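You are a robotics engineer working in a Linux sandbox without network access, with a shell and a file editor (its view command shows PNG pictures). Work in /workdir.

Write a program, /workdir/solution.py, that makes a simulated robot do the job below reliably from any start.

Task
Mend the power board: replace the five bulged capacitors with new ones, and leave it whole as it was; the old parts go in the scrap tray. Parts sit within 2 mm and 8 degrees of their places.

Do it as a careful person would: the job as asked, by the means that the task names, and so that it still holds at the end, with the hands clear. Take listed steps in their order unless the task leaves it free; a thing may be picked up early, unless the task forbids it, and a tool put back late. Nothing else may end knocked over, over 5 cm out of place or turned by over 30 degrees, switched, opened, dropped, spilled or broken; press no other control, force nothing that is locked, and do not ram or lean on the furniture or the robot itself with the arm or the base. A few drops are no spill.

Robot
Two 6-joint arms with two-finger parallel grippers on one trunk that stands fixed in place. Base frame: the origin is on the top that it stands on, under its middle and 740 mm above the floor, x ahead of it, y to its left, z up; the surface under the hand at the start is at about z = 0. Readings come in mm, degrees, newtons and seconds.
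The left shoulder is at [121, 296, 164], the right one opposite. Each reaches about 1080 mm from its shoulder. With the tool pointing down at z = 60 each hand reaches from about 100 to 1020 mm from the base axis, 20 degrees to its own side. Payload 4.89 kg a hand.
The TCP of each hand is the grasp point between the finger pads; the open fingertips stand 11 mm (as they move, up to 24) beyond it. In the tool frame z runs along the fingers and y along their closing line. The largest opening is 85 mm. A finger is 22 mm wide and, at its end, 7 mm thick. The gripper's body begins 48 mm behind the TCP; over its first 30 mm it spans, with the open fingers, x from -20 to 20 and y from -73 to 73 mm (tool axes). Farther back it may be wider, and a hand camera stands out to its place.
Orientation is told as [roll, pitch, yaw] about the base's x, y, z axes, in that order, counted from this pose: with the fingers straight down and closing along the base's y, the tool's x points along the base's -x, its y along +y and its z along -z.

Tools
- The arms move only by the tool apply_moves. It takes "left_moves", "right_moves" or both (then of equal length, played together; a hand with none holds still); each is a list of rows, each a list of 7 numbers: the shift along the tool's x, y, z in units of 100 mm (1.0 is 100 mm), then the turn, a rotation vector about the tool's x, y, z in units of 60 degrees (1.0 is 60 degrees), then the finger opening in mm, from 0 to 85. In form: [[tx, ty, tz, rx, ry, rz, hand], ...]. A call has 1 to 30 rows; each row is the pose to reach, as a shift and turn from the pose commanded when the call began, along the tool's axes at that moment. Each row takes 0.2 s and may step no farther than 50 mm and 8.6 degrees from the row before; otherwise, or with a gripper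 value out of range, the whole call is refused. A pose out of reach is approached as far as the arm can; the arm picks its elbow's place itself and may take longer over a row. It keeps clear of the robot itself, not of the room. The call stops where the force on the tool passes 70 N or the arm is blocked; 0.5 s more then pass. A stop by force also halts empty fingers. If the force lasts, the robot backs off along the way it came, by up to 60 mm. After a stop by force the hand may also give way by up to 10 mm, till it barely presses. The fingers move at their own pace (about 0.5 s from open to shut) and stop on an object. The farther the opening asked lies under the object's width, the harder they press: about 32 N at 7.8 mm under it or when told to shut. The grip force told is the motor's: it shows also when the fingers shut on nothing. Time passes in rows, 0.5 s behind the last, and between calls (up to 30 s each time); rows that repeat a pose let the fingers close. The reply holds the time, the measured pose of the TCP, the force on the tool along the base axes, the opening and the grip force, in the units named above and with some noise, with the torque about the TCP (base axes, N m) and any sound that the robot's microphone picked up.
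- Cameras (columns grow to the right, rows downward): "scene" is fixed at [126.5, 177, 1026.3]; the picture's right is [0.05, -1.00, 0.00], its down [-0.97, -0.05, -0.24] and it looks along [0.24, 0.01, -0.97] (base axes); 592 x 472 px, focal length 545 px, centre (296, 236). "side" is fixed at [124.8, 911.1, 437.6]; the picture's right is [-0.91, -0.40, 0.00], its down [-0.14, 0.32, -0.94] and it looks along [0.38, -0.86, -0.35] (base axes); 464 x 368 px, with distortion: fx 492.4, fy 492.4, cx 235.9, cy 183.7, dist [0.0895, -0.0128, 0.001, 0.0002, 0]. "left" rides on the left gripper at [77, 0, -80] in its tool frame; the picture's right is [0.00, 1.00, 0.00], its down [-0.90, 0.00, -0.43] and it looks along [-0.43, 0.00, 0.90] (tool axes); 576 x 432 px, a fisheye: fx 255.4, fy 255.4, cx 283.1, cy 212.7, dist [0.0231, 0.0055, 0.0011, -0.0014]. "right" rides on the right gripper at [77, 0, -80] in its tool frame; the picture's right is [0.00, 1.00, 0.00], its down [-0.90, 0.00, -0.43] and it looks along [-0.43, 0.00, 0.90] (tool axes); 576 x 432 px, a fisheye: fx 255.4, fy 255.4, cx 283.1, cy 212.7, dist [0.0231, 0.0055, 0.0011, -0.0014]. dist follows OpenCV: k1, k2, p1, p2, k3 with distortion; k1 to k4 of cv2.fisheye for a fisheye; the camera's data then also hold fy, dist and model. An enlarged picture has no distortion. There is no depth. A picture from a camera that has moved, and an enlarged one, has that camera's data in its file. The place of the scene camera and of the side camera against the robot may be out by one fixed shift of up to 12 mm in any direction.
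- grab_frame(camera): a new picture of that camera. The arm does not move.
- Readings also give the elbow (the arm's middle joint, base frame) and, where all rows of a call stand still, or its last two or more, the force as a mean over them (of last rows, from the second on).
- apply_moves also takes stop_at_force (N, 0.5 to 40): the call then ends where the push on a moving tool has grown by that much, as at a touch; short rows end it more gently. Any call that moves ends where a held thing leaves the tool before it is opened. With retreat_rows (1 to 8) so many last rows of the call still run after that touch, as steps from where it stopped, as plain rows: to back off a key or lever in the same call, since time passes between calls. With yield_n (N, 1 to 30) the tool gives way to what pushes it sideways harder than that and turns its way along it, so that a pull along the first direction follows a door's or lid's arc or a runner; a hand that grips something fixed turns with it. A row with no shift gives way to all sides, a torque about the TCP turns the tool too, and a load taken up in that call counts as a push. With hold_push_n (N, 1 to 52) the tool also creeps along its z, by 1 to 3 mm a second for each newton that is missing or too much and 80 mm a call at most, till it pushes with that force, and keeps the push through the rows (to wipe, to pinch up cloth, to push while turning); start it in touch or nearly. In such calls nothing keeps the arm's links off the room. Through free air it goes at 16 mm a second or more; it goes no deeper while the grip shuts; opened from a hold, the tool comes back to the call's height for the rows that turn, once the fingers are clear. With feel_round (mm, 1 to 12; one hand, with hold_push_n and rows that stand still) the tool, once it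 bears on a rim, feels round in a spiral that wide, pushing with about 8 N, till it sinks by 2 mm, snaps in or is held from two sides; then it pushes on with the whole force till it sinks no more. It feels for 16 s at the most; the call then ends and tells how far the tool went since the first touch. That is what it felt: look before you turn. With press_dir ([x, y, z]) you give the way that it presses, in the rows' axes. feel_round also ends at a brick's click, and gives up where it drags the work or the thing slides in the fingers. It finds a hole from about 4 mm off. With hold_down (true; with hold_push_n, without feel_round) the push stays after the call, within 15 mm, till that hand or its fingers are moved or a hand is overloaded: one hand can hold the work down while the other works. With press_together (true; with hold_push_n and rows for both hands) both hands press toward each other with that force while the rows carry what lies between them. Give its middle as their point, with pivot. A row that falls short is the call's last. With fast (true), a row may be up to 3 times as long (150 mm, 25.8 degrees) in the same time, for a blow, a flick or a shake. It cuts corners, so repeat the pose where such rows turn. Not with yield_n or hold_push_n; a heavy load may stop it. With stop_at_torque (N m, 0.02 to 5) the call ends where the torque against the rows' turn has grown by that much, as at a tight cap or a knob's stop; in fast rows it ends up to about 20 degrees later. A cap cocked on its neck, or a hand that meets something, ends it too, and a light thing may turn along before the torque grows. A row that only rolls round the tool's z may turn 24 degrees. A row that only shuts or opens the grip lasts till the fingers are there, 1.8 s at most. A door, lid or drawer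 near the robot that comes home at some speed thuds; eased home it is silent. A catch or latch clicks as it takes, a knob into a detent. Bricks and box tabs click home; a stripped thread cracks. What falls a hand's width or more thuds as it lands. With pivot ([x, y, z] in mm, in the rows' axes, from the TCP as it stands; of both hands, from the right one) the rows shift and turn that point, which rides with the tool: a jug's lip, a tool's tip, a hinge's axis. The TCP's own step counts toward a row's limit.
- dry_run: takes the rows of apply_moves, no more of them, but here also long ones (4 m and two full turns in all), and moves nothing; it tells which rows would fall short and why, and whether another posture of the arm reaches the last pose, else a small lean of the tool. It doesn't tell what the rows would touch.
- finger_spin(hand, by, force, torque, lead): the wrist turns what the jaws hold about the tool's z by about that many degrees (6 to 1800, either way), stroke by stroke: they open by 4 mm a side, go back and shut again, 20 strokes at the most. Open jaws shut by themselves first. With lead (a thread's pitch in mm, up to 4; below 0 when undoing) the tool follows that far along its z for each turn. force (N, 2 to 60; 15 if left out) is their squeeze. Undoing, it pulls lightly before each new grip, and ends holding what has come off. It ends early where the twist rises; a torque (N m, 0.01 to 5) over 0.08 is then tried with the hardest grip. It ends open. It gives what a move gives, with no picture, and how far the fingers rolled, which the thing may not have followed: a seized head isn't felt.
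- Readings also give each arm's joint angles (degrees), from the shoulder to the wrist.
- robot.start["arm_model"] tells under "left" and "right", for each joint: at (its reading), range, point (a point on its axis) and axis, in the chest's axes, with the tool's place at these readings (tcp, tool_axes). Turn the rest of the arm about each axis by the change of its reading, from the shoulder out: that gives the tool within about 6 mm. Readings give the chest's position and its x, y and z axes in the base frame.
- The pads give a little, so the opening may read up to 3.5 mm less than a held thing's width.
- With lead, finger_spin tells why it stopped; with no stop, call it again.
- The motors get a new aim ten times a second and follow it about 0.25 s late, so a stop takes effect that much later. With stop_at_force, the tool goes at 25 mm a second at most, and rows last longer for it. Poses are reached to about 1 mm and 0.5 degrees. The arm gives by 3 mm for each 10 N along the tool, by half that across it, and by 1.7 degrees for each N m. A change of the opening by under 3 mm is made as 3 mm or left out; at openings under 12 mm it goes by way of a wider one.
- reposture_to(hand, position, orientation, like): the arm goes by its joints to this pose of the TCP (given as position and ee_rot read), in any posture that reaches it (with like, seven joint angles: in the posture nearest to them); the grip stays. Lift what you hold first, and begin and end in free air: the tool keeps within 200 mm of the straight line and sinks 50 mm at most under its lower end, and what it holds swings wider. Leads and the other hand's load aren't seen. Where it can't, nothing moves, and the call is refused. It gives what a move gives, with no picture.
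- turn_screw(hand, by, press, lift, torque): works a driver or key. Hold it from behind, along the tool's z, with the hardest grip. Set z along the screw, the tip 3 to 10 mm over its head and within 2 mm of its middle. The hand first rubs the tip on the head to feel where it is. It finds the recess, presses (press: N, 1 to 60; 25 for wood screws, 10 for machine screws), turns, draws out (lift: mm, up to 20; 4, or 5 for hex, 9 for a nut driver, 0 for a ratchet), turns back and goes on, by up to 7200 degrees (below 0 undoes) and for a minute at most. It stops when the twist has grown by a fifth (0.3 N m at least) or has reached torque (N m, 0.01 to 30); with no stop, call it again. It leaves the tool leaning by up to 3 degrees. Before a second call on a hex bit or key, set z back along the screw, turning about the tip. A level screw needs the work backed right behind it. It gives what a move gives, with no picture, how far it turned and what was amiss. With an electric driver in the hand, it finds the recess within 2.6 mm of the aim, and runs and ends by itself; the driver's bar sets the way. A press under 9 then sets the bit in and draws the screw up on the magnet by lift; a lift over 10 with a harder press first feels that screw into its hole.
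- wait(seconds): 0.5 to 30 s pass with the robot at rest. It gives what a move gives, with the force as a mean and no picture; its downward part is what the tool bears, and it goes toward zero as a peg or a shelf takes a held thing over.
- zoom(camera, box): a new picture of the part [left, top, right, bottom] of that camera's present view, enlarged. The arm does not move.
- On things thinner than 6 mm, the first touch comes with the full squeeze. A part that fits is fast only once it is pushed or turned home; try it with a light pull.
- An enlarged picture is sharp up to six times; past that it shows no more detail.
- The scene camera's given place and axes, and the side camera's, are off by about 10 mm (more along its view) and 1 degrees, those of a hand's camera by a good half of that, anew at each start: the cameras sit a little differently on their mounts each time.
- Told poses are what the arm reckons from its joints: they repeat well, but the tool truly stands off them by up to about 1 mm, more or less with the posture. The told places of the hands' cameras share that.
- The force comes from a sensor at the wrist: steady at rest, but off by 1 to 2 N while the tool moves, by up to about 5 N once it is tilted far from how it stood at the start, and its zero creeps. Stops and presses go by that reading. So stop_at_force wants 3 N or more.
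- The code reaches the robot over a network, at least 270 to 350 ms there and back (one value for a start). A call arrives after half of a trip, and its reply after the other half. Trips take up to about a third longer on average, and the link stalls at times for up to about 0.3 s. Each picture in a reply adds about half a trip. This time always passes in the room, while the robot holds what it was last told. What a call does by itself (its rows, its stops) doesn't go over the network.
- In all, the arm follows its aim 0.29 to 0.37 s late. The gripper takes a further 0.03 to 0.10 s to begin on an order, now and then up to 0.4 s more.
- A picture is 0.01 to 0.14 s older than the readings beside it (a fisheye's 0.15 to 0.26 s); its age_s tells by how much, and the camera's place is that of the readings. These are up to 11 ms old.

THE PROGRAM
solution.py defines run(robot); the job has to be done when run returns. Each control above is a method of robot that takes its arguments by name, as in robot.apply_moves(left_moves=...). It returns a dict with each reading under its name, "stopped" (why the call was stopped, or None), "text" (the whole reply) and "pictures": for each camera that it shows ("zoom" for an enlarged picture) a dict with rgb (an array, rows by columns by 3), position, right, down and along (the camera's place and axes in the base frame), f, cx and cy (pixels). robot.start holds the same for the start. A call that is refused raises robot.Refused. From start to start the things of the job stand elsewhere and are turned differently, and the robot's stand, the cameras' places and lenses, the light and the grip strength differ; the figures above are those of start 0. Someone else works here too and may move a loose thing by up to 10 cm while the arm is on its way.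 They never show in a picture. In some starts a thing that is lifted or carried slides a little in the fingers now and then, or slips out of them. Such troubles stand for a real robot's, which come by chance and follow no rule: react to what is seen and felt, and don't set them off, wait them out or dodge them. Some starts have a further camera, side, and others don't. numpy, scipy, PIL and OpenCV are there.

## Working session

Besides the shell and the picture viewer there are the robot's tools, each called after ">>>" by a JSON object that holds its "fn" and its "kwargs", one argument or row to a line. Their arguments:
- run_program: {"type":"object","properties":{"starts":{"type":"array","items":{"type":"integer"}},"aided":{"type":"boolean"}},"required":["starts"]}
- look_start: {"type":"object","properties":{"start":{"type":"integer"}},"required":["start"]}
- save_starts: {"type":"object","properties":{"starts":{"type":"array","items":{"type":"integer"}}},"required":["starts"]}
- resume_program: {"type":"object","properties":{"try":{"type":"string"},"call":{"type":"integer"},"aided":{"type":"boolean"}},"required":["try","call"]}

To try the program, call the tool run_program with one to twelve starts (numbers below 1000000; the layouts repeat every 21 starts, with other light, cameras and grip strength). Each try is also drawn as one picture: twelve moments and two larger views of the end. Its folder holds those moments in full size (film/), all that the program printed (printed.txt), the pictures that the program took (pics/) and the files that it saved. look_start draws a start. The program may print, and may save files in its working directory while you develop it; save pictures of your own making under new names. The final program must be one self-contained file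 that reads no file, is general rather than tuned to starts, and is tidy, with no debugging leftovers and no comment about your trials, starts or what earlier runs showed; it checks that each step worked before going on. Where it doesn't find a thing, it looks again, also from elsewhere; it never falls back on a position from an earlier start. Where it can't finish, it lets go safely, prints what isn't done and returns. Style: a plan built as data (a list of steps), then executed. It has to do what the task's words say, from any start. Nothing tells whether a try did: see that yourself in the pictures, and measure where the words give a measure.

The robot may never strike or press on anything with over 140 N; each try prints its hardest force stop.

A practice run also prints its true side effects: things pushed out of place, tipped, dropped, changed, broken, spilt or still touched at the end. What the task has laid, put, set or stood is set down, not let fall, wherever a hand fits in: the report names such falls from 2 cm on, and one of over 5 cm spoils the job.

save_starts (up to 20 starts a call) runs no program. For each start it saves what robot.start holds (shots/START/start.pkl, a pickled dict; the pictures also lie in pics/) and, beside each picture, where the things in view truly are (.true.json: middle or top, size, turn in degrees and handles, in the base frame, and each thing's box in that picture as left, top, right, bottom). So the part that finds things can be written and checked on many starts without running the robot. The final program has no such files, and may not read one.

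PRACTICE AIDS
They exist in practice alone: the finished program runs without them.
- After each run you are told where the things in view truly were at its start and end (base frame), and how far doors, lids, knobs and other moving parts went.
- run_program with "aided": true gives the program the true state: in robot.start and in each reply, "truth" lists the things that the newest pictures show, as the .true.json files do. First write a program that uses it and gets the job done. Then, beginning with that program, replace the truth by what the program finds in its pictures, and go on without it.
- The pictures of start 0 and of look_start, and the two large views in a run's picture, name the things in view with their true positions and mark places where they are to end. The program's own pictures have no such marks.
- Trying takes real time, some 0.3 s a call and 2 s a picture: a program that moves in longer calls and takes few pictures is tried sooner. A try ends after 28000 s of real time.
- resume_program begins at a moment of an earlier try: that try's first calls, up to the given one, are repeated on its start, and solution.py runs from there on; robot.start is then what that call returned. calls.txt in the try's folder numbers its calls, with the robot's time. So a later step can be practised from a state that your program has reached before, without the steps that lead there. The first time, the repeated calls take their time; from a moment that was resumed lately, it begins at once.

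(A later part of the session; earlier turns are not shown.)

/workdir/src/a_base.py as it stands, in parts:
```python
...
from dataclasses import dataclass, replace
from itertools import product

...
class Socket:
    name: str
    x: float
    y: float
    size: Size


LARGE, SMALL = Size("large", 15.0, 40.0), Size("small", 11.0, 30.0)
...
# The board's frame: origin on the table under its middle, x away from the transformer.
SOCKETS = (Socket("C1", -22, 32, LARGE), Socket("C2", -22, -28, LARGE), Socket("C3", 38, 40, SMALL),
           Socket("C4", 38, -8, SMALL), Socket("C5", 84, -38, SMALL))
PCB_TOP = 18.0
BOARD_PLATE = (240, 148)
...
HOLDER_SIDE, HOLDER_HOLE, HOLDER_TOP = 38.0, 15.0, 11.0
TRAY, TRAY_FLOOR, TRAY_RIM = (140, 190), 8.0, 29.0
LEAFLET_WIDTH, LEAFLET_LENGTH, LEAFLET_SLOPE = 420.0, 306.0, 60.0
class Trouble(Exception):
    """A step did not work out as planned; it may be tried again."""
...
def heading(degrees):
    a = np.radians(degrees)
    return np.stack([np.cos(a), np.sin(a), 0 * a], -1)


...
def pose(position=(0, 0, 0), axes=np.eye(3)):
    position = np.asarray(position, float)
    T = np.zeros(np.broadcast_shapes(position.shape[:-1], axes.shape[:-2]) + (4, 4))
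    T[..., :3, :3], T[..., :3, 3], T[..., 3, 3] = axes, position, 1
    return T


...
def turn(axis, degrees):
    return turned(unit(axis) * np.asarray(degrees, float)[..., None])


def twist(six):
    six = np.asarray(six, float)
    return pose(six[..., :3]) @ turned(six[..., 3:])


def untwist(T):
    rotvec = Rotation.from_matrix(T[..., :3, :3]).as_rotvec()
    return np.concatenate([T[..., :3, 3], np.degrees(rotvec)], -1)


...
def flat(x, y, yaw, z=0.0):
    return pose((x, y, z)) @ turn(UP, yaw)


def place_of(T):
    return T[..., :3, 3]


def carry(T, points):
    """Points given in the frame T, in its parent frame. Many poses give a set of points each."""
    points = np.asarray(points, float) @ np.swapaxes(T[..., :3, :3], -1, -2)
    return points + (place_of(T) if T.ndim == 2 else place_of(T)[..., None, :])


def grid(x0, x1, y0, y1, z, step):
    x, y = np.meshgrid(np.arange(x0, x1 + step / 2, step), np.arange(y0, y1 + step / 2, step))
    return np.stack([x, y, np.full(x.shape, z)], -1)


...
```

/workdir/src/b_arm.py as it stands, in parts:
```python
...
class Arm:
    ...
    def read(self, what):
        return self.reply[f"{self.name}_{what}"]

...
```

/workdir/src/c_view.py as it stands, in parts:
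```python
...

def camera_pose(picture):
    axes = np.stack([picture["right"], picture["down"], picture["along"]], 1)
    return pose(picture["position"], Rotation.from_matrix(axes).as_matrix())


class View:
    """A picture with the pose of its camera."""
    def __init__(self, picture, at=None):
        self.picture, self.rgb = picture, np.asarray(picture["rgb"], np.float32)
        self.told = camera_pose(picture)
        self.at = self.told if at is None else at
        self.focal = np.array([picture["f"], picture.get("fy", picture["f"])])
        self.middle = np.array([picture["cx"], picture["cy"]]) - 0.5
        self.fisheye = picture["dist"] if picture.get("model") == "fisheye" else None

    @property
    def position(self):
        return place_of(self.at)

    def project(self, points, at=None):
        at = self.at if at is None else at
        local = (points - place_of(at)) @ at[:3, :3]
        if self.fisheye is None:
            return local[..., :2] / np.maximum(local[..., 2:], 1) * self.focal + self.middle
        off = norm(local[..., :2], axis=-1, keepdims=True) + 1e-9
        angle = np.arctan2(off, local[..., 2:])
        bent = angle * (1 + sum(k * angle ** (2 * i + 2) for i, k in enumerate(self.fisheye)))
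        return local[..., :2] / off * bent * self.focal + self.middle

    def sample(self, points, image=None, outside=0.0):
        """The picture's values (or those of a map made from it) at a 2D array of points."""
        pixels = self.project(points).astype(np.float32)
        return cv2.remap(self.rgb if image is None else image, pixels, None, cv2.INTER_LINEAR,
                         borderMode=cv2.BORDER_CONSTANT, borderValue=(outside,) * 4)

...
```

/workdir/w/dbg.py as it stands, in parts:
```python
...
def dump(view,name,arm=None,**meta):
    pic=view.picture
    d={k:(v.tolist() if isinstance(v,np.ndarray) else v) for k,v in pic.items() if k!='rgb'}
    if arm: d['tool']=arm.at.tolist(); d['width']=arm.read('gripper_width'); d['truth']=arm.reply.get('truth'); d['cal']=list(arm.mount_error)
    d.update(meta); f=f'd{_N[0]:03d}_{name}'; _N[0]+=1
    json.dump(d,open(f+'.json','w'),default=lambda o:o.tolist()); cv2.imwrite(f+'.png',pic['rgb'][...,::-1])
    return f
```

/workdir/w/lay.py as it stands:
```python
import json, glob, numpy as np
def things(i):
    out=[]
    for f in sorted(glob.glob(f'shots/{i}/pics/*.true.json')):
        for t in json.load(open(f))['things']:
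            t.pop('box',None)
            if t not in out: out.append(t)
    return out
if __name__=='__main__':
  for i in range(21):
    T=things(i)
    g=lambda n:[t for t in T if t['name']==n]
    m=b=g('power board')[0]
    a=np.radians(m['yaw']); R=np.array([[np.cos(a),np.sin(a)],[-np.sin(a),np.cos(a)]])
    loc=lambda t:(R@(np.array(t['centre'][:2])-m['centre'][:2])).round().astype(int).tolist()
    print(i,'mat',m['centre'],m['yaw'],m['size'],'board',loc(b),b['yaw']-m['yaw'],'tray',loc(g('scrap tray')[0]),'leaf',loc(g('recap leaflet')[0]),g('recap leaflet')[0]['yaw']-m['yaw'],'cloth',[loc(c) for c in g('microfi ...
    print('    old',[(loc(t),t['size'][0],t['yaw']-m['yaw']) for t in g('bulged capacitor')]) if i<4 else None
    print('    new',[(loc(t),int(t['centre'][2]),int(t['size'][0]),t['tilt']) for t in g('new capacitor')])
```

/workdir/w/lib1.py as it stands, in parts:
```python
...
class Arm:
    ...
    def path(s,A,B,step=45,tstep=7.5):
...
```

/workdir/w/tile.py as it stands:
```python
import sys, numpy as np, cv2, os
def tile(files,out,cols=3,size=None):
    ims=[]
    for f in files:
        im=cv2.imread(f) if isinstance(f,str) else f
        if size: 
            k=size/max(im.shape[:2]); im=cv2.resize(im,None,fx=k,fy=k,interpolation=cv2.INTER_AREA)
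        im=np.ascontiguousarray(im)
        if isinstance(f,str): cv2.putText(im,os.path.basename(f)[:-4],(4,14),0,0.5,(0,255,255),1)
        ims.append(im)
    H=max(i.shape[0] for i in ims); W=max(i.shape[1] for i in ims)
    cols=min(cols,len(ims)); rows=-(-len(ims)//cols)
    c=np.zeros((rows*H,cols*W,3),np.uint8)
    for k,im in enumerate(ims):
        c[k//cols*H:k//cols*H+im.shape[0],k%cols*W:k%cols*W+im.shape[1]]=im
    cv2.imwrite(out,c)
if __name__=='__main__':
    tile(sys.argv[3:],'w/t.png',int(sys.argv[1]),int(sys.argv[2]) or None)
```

View /workdir/w/t.png

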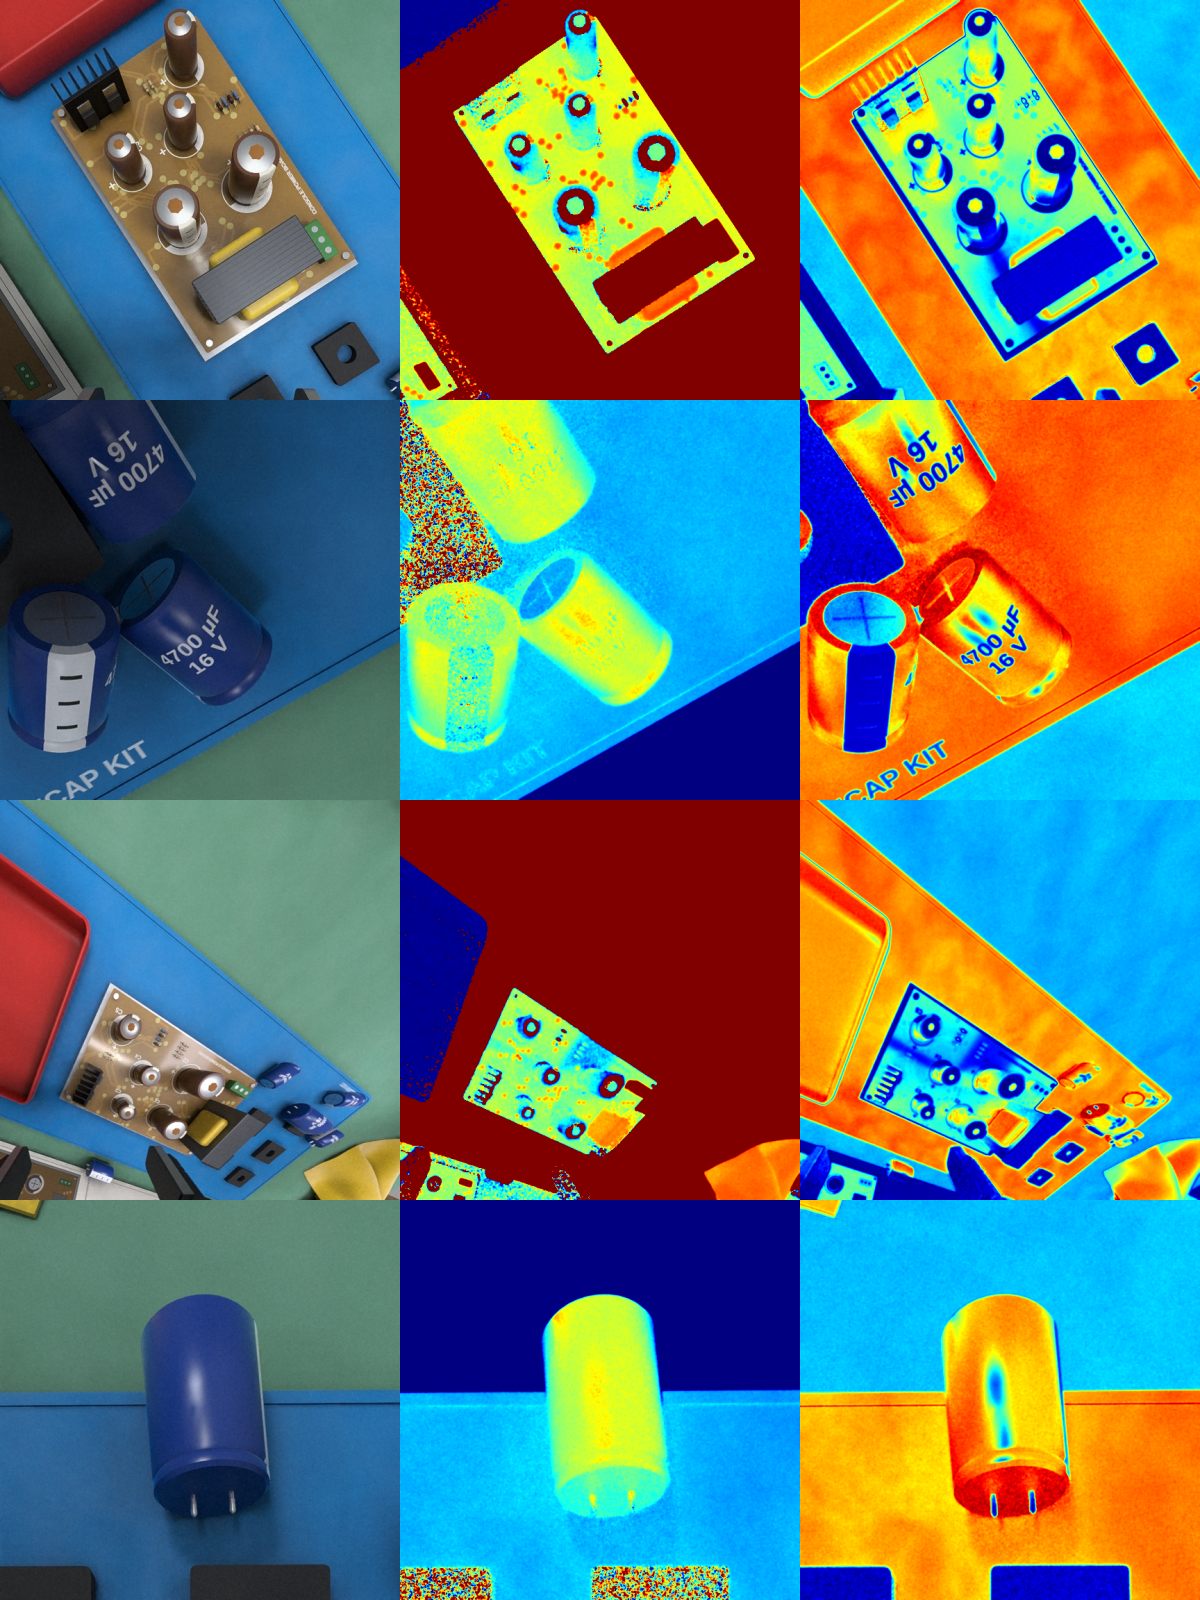

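```bash
cd /workdir && python3 - <<'E'
import re
s=open('src/c_view.py').read()
s=s.replace('''def camera_pose(picture):''','''# Lowest and highest hue, and least saturation.
COLOURS = {"mat": (195, 214, 0.45), "new": (215, 255, 0.33), "old": (9, 30, 0.3), "pcb": (16, 44, 0.2),
           "green": (110, 185, 0.17), "red": (-20, 9, 0.45), "yellow": (42, 58, 0.6)}


def ramp(values, middle, width):
    return np.clip((values - middle) / width + 0.5, 0, 1)


def blurred(image, sigma):
    return cv2.GaussianBlur(image, (0, 0), sigma)


def camera_pose(picture):''')
s=s.replace('''else None

    @property
    def position(self):
        return place_of(self.at)
''','''else None

    @property
    def position(self):
        return place_of(self.at)

    @cached_property
    def colours(self):
        """For each colour, a map of how well each pixel shows it (0 to 1)."""
        hue, saturation, value = cv2.split(cv2.cvtColor(blurred(self.rgb, 0.8), cv2.COLOR_RGB2HSV))
        hue, value = (hue + 40) % 360 - 40, value / np.float32(np.percentile(value, 70) + 1)
        maps = {name: ramp(hue, low, 4) * ramp(hue, high, -4) * ramp(saturation, least, 0.12) * ramp(value, 0.1, 0.1)
                for name, (low, high, least) in COLOURS.items()}
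        maps["white"] = ramp(saturation, 0.22, -0.1) * ramp(value, 0.5, 0.2)
        maps["dark"] = ramp(saturation, 0.36, -0.16) * ramp(value, 0.55, -0.2)
        maps["ground"] = maps["mat"] + maps["green"]
        return maps
''')
open('src/c_view.py','w').write(s)
s=open('src/a_base.py').read()
s=s.replace("from itertools import product","from functools import cached_property\nfrom itertools import product")
open('src/a_base.py','w').write(s)
E
cat > src/d_find.py <<'E'


# ---------------------------------------------------------------- finding the board, tray, holders and leaflet

def climb(score, seeds, spread, rounds, keep=20, tries=30):
    """Improves the best of the seed poses by ever smaller random steps. Returns poses and scores, best first."""
    random = np.random.default_rng(0)
    poses = seeds[np.argsort(-score(seeds))[:keep]]
    for k in range(rounds):
        steps = random.normal(size=(len(poses), tries, 6)) * spread * 0.82 ** k
        steps[:, 0] = 0
        tried = poses[:, None] @ twist(steps)
        scores = score(tried.reshape(-1, 4, 4)).reshape(len(poses), tries)
        poses = tried[np.arange(len(poses)), scores.argmax(1)]
    order = np.argsort(-scores.max(1))
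    return poses[order], scores.max(1)[order]


def patch(x0, x1, y0, y1, z, step):
    return grid(x0, x1, y0, y1, z, step).reshape(-1, 3)


def border(size, z, margins, count=6):
    """Points round a rectangle, at these margins outside it."""
    along = np.linspace(-0.85, 0.85, count)
    square = np.array([corner for s in (-1, 1) for a in along for corner in ((s, a), (a, s))])
    return np.array([(*xy, z) for margin in margins for xy in square * (np.array(size) / 2 + margin)])


# How each thing looks: points in its frame, the colour that shows there, and a weight (below 0: it must not).
BOARD_LOOK = ((patch(-55, 105, -60, 60, PCB_TOP, 20), "pcb", 1), (border(BOARD_PLATE, 8, (3, 9)), "mat", 1),
              (border(BOARD_PLATE, 8, (-3, -9)), "ground", -1), (patch(86, 104, 14, 54, 42, 9), "dark", 0.3),
              (patch(-97, -73, -18, 46, 70, 8), "pcb", -0.5), (patch(-101, -75, -52, -44, 29, 8), "green", 0.2))
TRAY_LOOK = ((border(TRAY, TRAY_RIM, (-3, -9, -30)), "red", 1), (border(TRAY, TRAY_RIM, (3, 9, 20)), "red", -1))
HOLDER_LOOK = ((border((HOLDER_SIDE,) * 2, HOLDER_TOP, (-1, -3, -8), 4), "dark", 1),
               (border((HOLDER_SIDE,) * 2, HOLDER_TOP - 3, (2, 5), 4), "dark", -1),
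               (patch(-2, 2, -2, 2, HOLDER_TOP - 3, 2), "mat", 0.5))
LEAFLET_FACE = turn(X, LEAFLET_SLOPE) @ pose((0, LEAFLET_LENGTH / 2, 0))
LEAFLET_LOOK = ((carry(LEAFLET_FACE, border((LEAFLET_WIDTH, LEAFLET_LENGTH), 0, (-3, -9, -25), 10)), "white", 1),
                (patch(-205, 205, -12, -2, 0, 10), "ground", 1), (patch(-205, 205, 2, 12, 0, 10), "ground", -1),
                (carry(turn(X, LEAFLET_SLOPE), [(s * x, y, 0) for s in (-1, 1) for x in (213, 220, 230)
                                                for y in (3, 15, 30)]), "ground", 0.5))


def locate(view, look, around, reach, swing=180.0):
    """Poses on the table, within reach and swing of a guess, where the picture shows a thing; best first."""
    def score(poses):
        total = sum(weight * view.sample(carry(poses, points), view.colours[colour]).mean(-1)
                    for points, colour, weight in look)
        return total / sum(max(weight, 0) for *_, weight in look)

    scatter = np.random.default_rng(0).uniform(-1, 1, (int(400 + reach ** 2 / 40), 6))
    seeds = around @ twist(scatter * (reach, reach, 0, 0, 0, swing))
    step = min(reach / 2, 20)
    return climb(score, seeds, (step, step, 0, 0, 0, min(swing / 2, 14)), 20, keep=12)


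# Fine marks on the board: screws, terminal screws and the plus signs of the sockets (place, radius, shape).
STRIPE_SIDE = {LARGE: -X, SMALL: -Y}
BOARD_MARKS = ([((x, y, 19.7), 3.0, "dot") for x in (-108, 108) for y in (-62, 62)]
               + [((x, -48, 29.1), 2.4, "dot") for x in (-79, -88, -97)]
               + [((s.x, s.y, PCB_TOP) - STRIPE_SIDE[s.size] * (s.size.radius + 8.5), 2.7, "plus") for s in SOCKETS])


def match(view, at, drawing, half, reach, step=0.2):
    """Where a drawing (a function of x and y, light on dark) lies in the plane of a pose, and how well it fits."""
    x, y, _ = np.moveaxis(grid(-half, half, -half, half, 0, step), -1, 0)
    wide = half + reach
    seen = view.sample(carry(at, grid(-wide, wide, -wide, wide, 0, step))).min(-1)
    fits = cv2.matchTemplate(seen, blurred(drawing(x, y).astype(np.float32), 1), cv2.TM_CCOEFF_NORMED)
    row, column = np.unravel_index(fits.argmax(), fits.shape)
    if not (0 < row < len(fits) - 1 and 0 < column < len(fits) - 1):
        return place_of(at), 0.0
    peak = np.array([column + vertex(*fits[row, column - 1:column + 2]), row + vertex(*fits[row - 1:row + 2, column])])
    return carry(at, (*(peak * step - reach), 0)), fits[row, column]


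def vertex(before, peak, after):
    return (before - after) / (2 * np.minimum(before - 2 * peak + after, -1e-9))


def sight_marks(view, board, reach):
    """The board's marks that the picture shows, each with its pixel."""
    sightings = []
    for place, radius, shape in BOARD_MARKS:
        def drawing(x, y):
            if shape == "dot":
                return np.hypot(x, y) < radius
            return (np.minimum(abs(x), abs(y)) < 0.5) & (np.maximum(abs(x), abs(y)) < radius)

        point, fit = match(view, board @ pose(place), drawing, 4.0, reach)
        if fit > 0.65:
            sightings.append((view, place, view.project(point)))
    return sightings


def adjust(views, boards, mount_error, mount_doubt):
    """The board's pose and the error of the camera's mount that explain the marks, from a rough pose per view."""
    board, found = boards[0], np.zeros(12)
    doubt = np.array([50, 50, 1, 0.15, 0.15, 20] + [6 * mount_doubt] * 3 + [mount_doubt] * 3)

    def misfit(x):
        at, error = board @ twist(x[:6]), twist(mount_error + x[6:])
        pixels = [view.project(carry(at, place), view.told @ error) - pixel for view, place, pixel in sightings]
        return np.concatenate(pixels + [0.4 * x / doubt])

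    for reach in (4.4, 1.4):
        sightings = [s for view, at in zip(views, boards) for s in sight_marks(view, at, reach)]
        if len(sightings) < 4 * len(views):
            raise Trouble("too few of the board's marks are in sight")
        found = least_squares(misfit, found, x_scale=doubt, loss="soft_l1", f_scale=0.4).x
        for view in views:
            view.at = view.told @ twist(mount_error + found[6:])
        boards = [board @ twist(found[:6])] * len(views)
    if np.median(np.abs(misfit(found))) > 0.7:
        raise Trouble("the board's marks do not agree")
    return boards[0], mount_error + found[6:]
E
cat > w/dv.py <<'E'
import glob,json,sys,time,os,pickle
sys.path.insert(0,'/workdir/w')
from tile import tile
from lay import things
for _f in sorted(glob.glob('/workdir/src/*.py')): exec(compile(open(_f).read(),_f,'exec'))
np.set_printoptions(suppress=True,precision=2,linewidth=200)
def load(f,cal=None):
    f=f.rsplit('.',1)[0] if f[-4:] in('.png','json') else f
    d=json.load(open(f+'.json')); d['rgb']=cv2.imread(f+'.png')[...,::-1].copy()
    if cal is None: cal=d.get('cal',np.zeros(6))
    v=View(d,camera_pose(d)@twist(cal)); v.meta=d; v.name=f; return v
def bgr(v): return np.ascontiguousarray(v.rgb[...,::-1].astype(np.uint8))
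def dots(im,v,P,c=(0,255,255),r=1):
    for u in v.project(np.reshape(P,(-1,3))):
        if np.abs(u).max()<5000: cv2.circle(im,tuple(int(round(x*16)) for x in u),r*16,c,-1,cv2.LINE_AA,4)
    return im
def named(T,n): return [t for t in T if t['name']==n]
S9=[1,2,3,4,5,8,10,12,13,14,15,16]
E
cat > w/t1.py <<'E'
from dv import *
for i in range(21):
    T=things(i); v=load(f'shots/{i}/pics/000_scene'); t=time.time()
    P,s=locate(v,BOARD_LOOK,flat(400,0,0),450); b=named(T,'power board')[0]; t1=time.time()-t
    Q,q=locate(v,LEAFLET_LOOK,P[0]@flat(0,200,0),200,30); l=named(T,'recap leaflet')[0]; F=flat(*l['centre'][:2],l['yaw'])@pose((0,-96,0))
    print(i,s[:3],untwist(inv(flat(*b['centre'][:2],b['yaw']))@P[0])[[0,1,5]],round(t1,2),q[:2],untwist(inv(F)@Q[0])[[0,1,5]])
cal={}
for i in S9:
    T=things(i); b=named(T,'power board')[0]; B=flat(*b['centre'][:2],b['yaw'])
    f=load(f'runs/009_start{i}/d001_fish'); P,s=locate(f,BOARD_LOOK,flat(400,0,0),450)
    vs=[load(x) for x in sorted(glob.glob(f'runs/009_start{i}/d*_board.png'))]+[load(f'runs/009_start{i}/d005_over')]
    r=[locate(v,BOARD_LOOK,P[0],30,6) for v in vs]
    try: at,m=adjust(vs,[x[0][0] for x in r],np.zeros(6),1)
    except Trouble as e: print(i,e); continue
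    f.at=f.told@twist(m); Q,q=locate(f,LEAFLET_LOOK,at@flat(0,200,0),200,30); l=named(T,'recap leaflet')[0]; F=flat(*l['centre'][:2],l['yaw'])@pose((0,-96,0))
    print(i,s[:1],np.array([x[1][0] for x in r]),[len(sight_marks(v,at,1.4)) for v in vs],untwist(inv(B)@at),m,q[:1],untwist(inv(F)@Q[0])[[0,1,5]]); cal[i]=(at,m)
pickle.dump(cal,open('w/cal9.pkl','wb'))
E
python3 w/t1.py
```

```text
0 [0.82 0.82 0.82] [12.43 -3.19 -0.29] 0.14 [0.88 0.88] [12.9  -3.31  0.3 ]
1 [0.81 0.81 0.81] [-9.36  1.33 -0.09] 0.13 [0.89 0.89] [-10.18  -0.09   0.39]
2 [0.77 0.77 0.77] [-11.96 -21.58   0.21] 0.14 [0.84 0.84] [-16.48 -24.97   0.6 ]
3 [0.7 0.7 0.7] [-25.39  12.54  -0.94] 0.13 [0.78 0.78] [-29.88  17.72  -0.03]
4 [0.84 0.84 0.84] [-1.94  6.68 -0.35] 0.15 [0.89 0.89] [-0.92  4.88 -0.82]
5 [0.78 0.78 0.78] [-4.42 11.08 -0.29] 0.16 [0.91 0.91] [-6.52  9.81 -0.47]
6 [0.85 0.85 0.85] [-2.7  10.11  0.36] 0.14 [0.83 0.83] [-7.37 14.92  0.43]
7 [0.77 0.77 0.77] [-3.88  2.8   0.09] 0.12 [0.94 0.94] [-5.64  0.62  0.32]
8 [0.7 0.7 0.7] [-1.37 -3.43 -1.05] 0.13 [0.8 0.8] [-2.73 -4.35 -0.57]
9 [0.76 0.76 0.76] [-5.82 -3.57 -0.24] 0.13 [0.88 0.88] [-1.84 -2.93 -0.56]
10 [0.79 0.79 0.79] [ 3.34  4.37 -0.58] 0.14 [0.92 0.92] [ 4.09  4.03 -0.06]
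11 [0.82 0.82 0.82] [-2.86 -1.32  0.29] 0.13 [0.87 0.87] [-3.09 -0.69  0.88]
12 [0.84 0.84 0.84] [  9.04 -22.44   0.99] 0.15 [0.86 0.85] [  7.85 -21.86   0.9 ]
13 [0.58 0.58 0.58] [ 1.18 -9.85  0.37] 0.15 [0.78 0.78] [-2.41 -9.34  0.73]
14 [0.79 0.79 0.79] [ 9.73 -2.01 -1.24] 0.13 [0.87 0.87] [13.94 -1.82 -0.03]
15 [0.72 0.72 0.72] [11.63 -1.65  0.05] 0.13 [0.57 0.57] [-0.28 -0.96 -0.25]
16 [0.8 0.8 0.8] [22.79  7.07 -0.68] 0.14 [0.91 0.91] [25.91  6.08 -0.67]
17 [0.79 0.79 0.79] [-12.29   1.44   0.52] 0.15 [0.87 0.87] [-19.66   3.83   1.12]
18 [0.89 0.89 0.89] [  3.24 -16.22  -0.47] 0.15 [0.9 0.9] [  3.73 -15.27  -0.62]
19 [0.83 0.83 0.83] [  9.17 -23.01  -0.12] 0.15 [0.9 0.9] [  9.8  -21.58   0.04]
20 [0.78 0.78 0.78] [-17.47 -20.22  -0.41] 0.16 [0.94 0.94] [-16.94 -24.7   -0.19]
1 [0.77] [0.73 0.75 0.73 0.38] [8, 10, 9, 5] [ 0.04  0.43 -0.11 -0.03  0.13 -0.01] [ 4.96 -6.44 -6.31 -0.05 -0.54  0.03] [0.89] [1.79 0.83 0.27]
2 [0.76] [0.68 0.7  0.65 0.35] [8, 12, 9, 5] [ 1.03 -0.78 -0.23 -0.   -0.05 -0.06] [-0.3   2.21  6.46 -0.11 -0.29 -0.16] [0.88] [ 1.4  -1.34  0.38]
3 [0.7] [0.64 0.68 0.71 0.34] [7, 3, 7, 5] [-4.51 -2.52  1.86  0.01  0.08  0.77] [ 1.07 -1.95  7.5  -0.43  1.57  0.13] [0.89] [-12.43  -2.9    0.84]
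4 [0.8] [0.76 0.76 0.74 0.32] [8, 12, 9, 5] [ 0.25 -0.8   0.04  0.08 -0.02 -0.01] [-5.2  -4.46  0.37 -0.46 -0.05  0.  ] [0.93] [ 0.94 -0.3  -0.27]
5 too few of the board's marks are in sight
8 [0.75] [0.73 0.8  0.75 0.32] [8, 11, 9, 5] [ 0.3  -0.05 -0.2   0.05 -0.04  0.02] [-0.64 -0.65 -0.46  0.4   0.37 -0.16] [0.89] [ 4.98 -0.36  0.08]
10 [0.72] [0.67 0.67 0.7  0.36] [8, 10, 9, 5] [ 0.73  0.29 -0.52 -0.01  0.03  0.01] [ 3.77 -3.58  7.23  0.09  0.28 -0.14] [0.91] [1.71 0.01 0.21]
12 [0.8] [0.7  0.72 0.72 0.35] [8, 12, 9, 5] [-0.09 -0.62 -0.79  0.02 -0.07 -0.03] [-0.74  0.52  4.08  0.04 -0.56 -0.12] [0.88] [ 0.31 -0.49 -0.12]
13 [0.74] [0.7  0.74 0.73 0.35] [8, 11, 9, 5] [ 0.17 -0.99  0.25 -0.05  0.04  0.1 ] [-0.01  0.47 -4.47 -0.38 -0.05  0.37] [0.92] [ 0.24 -0.85  0.61]
14 [0.75] [0.72 0.72 0.65 0.33] [8, 11, 9, 5] [-0.68 -0.06  0.33 -0.01 -0.01  0.11] [ -1.73  -1.51 -11.35   0.32  -0.46  -0.12] [0.88] [ 1.21 -1.69  0.62]
15 [0.77] [0.69 0.76 0.73 0.31] [8, 11, 9, 5] [ 0.07  1.7  -1.31 -0.06 -0.01  0.03] [-0.92  4.01 -3.37 -0.47 -0.29  0.14] [0.83] [ 0.45  1.3  -0.3 ]
16 [0.8] [0.74 0.76 0.79 0.38] [8, 10, 9, 5] [-0.28 -0.47 -0.62  0.02 -0.01 -0.01] [ 1.12 -5.08 -2.57  0.1  -0.27 -0.16] [0.93] [ 0.88 -0.07 -0.15]
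```

```bash
cd /workdir && cat > w/t2.py <<'E'
from dv import *
ims=[]
for i in (3,5):
    f=load(f'runs/009_start{i}/d001_fish'); P,s=locate(f,BOARD_LOOK,flat(400,0,0),450)
    for x in sorted(glob.glob(f'runs/009_start{i}/d*_board.png')):
        v=load(x); at=locate(v,BOARD_LOOK,P[0],30,6)[0][0]; im=dots(bgr(v),v,carry(at,[m[0] for m in BOARD_MARKS]),r=2)
        for _,_,px in sight_marks(v,at,4.4): cv2.circle(im,tuple(px.round().astype(int)),6,(0,255,0),1)
        ims.append(im)
tile(ims,'w/t.png',3)
E
python3 w/t2.py
```

```text
(no output)
```

View /workdir/w/t.png

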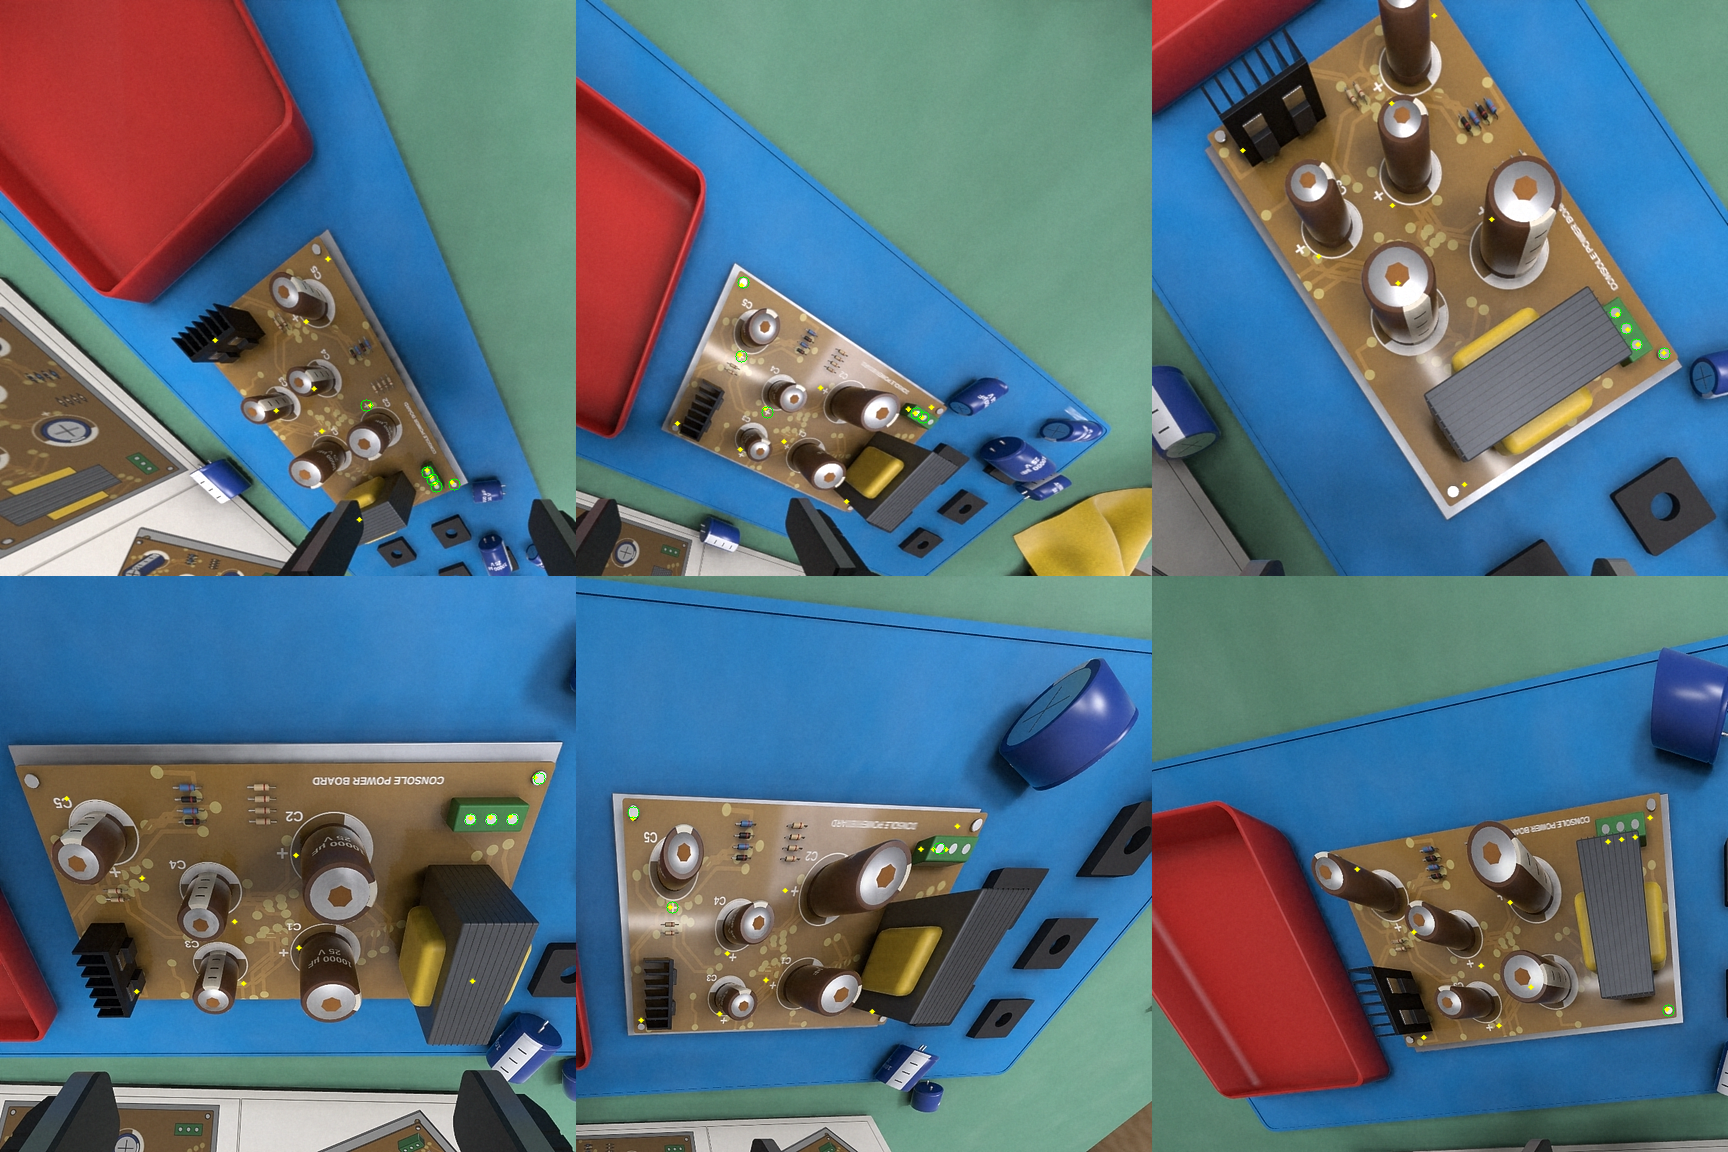

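```bash
cd /workdir && python3 - <<'E'
s=open('src/d_find.py').read()
a=s.index('# Fine marks on the board')
s=s[:a]+'''def screw(x, y):
    return np.hypot(x, y) < 3.0


def terminal(x, y):
    return np.hypot(np.minimum(abs(x), abs(abs(x) - 9)), y) < 2.4


def plus(x, y):
    return (np.minimum(abs(x), abs(y)) < 0.5) & (np.maximum(abs(x), abs(y)) < 2.7)


# The fine marks of the board: place, drawing (light on dark) and half the drawing's sides.
BOARD_MARKS = ([((x, y, 19.7), screw, (4, 4)) for x in (-108, 108) for y in (-62, 62)]
               + [((-88, -48, 29.1), terminal, (13, 4))]
               + [((s.x, s.y, PCB_TOP) - heading(s.stripe) * (s.size.radius + 8.5), plus, (4, 4)) for s in SOCKETS])


def vertex(before, peak, after):
    return (before - after) / (2 * np.minimum(before - 2 * peak + after, -1e-9))


def match(view, at, drawing, half, reach, step=0.2):
    """Where a drawing lies in the plane of a pose, and how well it fits there."""
    def sheet(margin):
        return grid(-half[0] - margin, half[0] + margin, -half[1] - margin, half[1] + margin, 0, step)

    wanted = blurred(drawing(sheet(0)[..., 0], sheet(0)[..., 1]).astype(np.float32), 1)
    fits = cv2.matchTemplate(view.sample(carry(at, sheet(reach))).min(-1), wanted, cv2.TM_CCOEFF_NORMED)
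    row, column = np.unravel_index(fits.argmax(), fits.shape)
    if not (0 < row < len(fits) - 1 and 0 < column < len(fits) - 1):
        return place_of(at), 0.0
    peak = np.array([column + vertex(*fits[row, column - 1:column + 2]), row + vertex(*fits[row - 1:row + 2, column])])
    return carry(at, (*(peak * step - reach), 0)), fits[row, column]


def sight_marks(view, board, reach):
    """The board's marks that the picture shows, each with its pixel."""
    found = [(place, *match(view, board @ pose(place), drawing, half, reach)) for place, drawing, half in BOARD_MARKS]
    return [(view, place, view.project(point)) for place, point, fit in found if fit > 0.65]


def adjust(views, rough, mount_error, mount_doubt):
    """The board's pose and the error of the camera's mount that explain where its marks are seen."""
    boards, found = [locate(view, BOARD_LOOK, rough, 30, 6)[0][0] for view in views], np.zeros(12)
    doubt = np.array([50, 50, 1, 0.1, 0.1, 20] + [8 * mount_doubt] * 3 + [mount_doubt] * 3)

    def misfit(x):
        at, error = rough @ twist(x[:6]), twist(mount_error + x[6:])
        pixels = [view.project(carry(at, place), view.told @ error) - pixel for view, place, pixel in sightings]
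        return np.concatenate(pixels + [0.4 * x / doubt])

    for reach in (16, 4, 1.6):
        sightings = [s for view, at in zip(views, boards) for s in sight_marks(view, at, reach)]
        found = least_squares(misfit, found, x_scale=doubt, loss="soft_l1", f_scale=0.4).x
        for view in views:
            view.at = view.told @ twist(mount_error + found[6:])
        boards = [rough @ twist(found[:6])] * len(views)
    if np.sum(norm(misfit(found)[:-12].reshape(-1, 2), axis=1) < 1.5) < 3.5 * len(views):
        raise Trouble("too few of the board's marks are seen")
    return boards[0], mount_error + found[6:]
'''
open('src/d_find.py','w').write(s)
s=open('src/a_base.py').read()
s=s.replace('''    y: float
    size: Size
''','''    y: float
    size: Size
    stripe: float       # the bearing of its white mark
''').replace('''SOCKETS = (Socket("C1", -22, 32, LARGE), Socket("C2", -22, -28, LARGE), Socket("C3", 38, 40, SMALL),
           Socket("C4", 38, -8, SMALL), Socket("C5", 84, -38, SMALL))''','''SOCKETS = (Socket("C1", -22, 32, LARGE, 180), Socket("C2", -22, -28, LARGE, 180), Socket("C3", 38, 40, SMALL, -90),
           Socket("C4", 38, -8, SMALL, -90), Socket("C5", 84, -38, SMALL, -90))''')
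open('src/a_base.py','w').write(s)
s=open('w/t1.py').read()
s=s.replace("range(21)","range(0)").replace("[x[0][0] for x in r],np.zeros","P[0],np.zeros")
open('w/t1.py','w').write(s)
E
python3 w/t1.py; python3 w/tile.py 3 0 runs/009_start1/d014_cap.png runs/009_start1/d008_cap.png runs/009_start2/d007_cap.png runs/009_start2/d010_cap.png runs/009_start5/d006_cap.png runs/009_start5/d009_cap.png
```

```text
1 [0.77] [0.73 0.75 0.73 0.38] [6, 8, 7, 3] [ 0.18  0.45 -0.22 -0.02  0.08 -0.03] [ 4.95 -6.51 -6.18 -0.04 -0.57  0.05] [0.89] [2.04 0.56 0.18]
2 [0.76] [0.68 0.7  0.65 0.35] [6, 10, 7, 3] [ 0.87 -0.68 -0.41  0.02 -0.04 -0.06] [-0.    2.27  6.74 -0.11 -0.34 -0.16] [0.88] [ 1.46 -1.14  0.35]
3 [0.7] [0.64 0.68 0.71 0.34] [6, 10, 7, 3] [ 0.14  1.71 -0.32  0.06 -0.01 -0.07] [ 0.47 -3.38 10.68 -0.34  0.01  0.38] [0.87] [5.01 1.49 0.32]
4 [0.8] [0.76 0.76 0.74 0.32] [6, 10, 7, 3] [ 0.25 -0.8  -0.01  0.04 -0.02 -0.01] [-5.25 -4.45  0.45 -0.45 -0.04  0.01] [0.92] [ 0.37 -0.39 -0.27]
5 [0.71] [0.63 0.66 0.69 0.28] [6, 10, 7, 3] [ 0.74 -0.79 -0.33 -0.    0.01  0.04] [ 0.16 -6.   11.95  0.55 -0.01  0.25] [0.93] [ 0.46 -0.91 -0.38]
8 [0.75] [0.73 0.8  0.75 0.32] [6, 9, 7, 3] [ 0.35  0.08 -0.19  0.03 -0.02  0.01] [-0.78 -0.52 -0.37  0.41  0.38 -0.15] [0.89] [ 5.34 -0.31  0.08]
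10 [0.72] [0.67 0.67 0.7  0.36] [6, 8, 7, 3] [ 0.53  0.62 -0.72 -0.01  0.01 -0.  ] [ 3.75 -3.17  7.56  0.13  0.25 -0.13] [0.89] [-1.13  0.58  0.11]
12 [0.8] [0.7  0.72 0.72 0.35] [6, 10, 7, 3] [-0.15 -0.59 -0.79  0.01 -0.05 -0.03] [-0.75  0.59  4.11  0.05 -0.55 -0.13] [0.88] [ 0.72 -0.63  0.05]
13 [0.74] [0.7  0.74 0.73 0.35] [6, 9, 7, 3] [ 0.19 -0.92  0.16 -0.03  0.02  0.09] [-0.    0.5  -4.36 -0.37 -0.07  0.38] [0.92] [ 0.63 -0.61  0.57]
14 [0.75] [0.72 0.72 0.65 0.33] [6, 9, 7, 3] [ 0.03  0.26  0.76 -0.04 -0.    0.1 ] [ -2.67  -0.95 -11.88   0.3   -0.4   -0.09] [0.88] [ 0.99 -1.21  0.63]
15 [0.77] [0.69 0.76 0.73 0.31] [6, 9, 7, 3] [ 0.12  1.75 -1.21 -0.04  0.    0.02] [-1.01  4.03 -3.46 -0.48 -0.29  0.15] [0.83] [ 0.54  1.35 -0.31]
16 [0.8] [0.74 0.76 0.79 0.38] [6, 8, 7, 3] [-0.37 -0.34 -0.72  0.01 -0.    0.  ] [ 0.99 -4.84 -2.4   0.13 -0.24 -0.17] [0.93] [ 0.58  0.05 -0.16]
```

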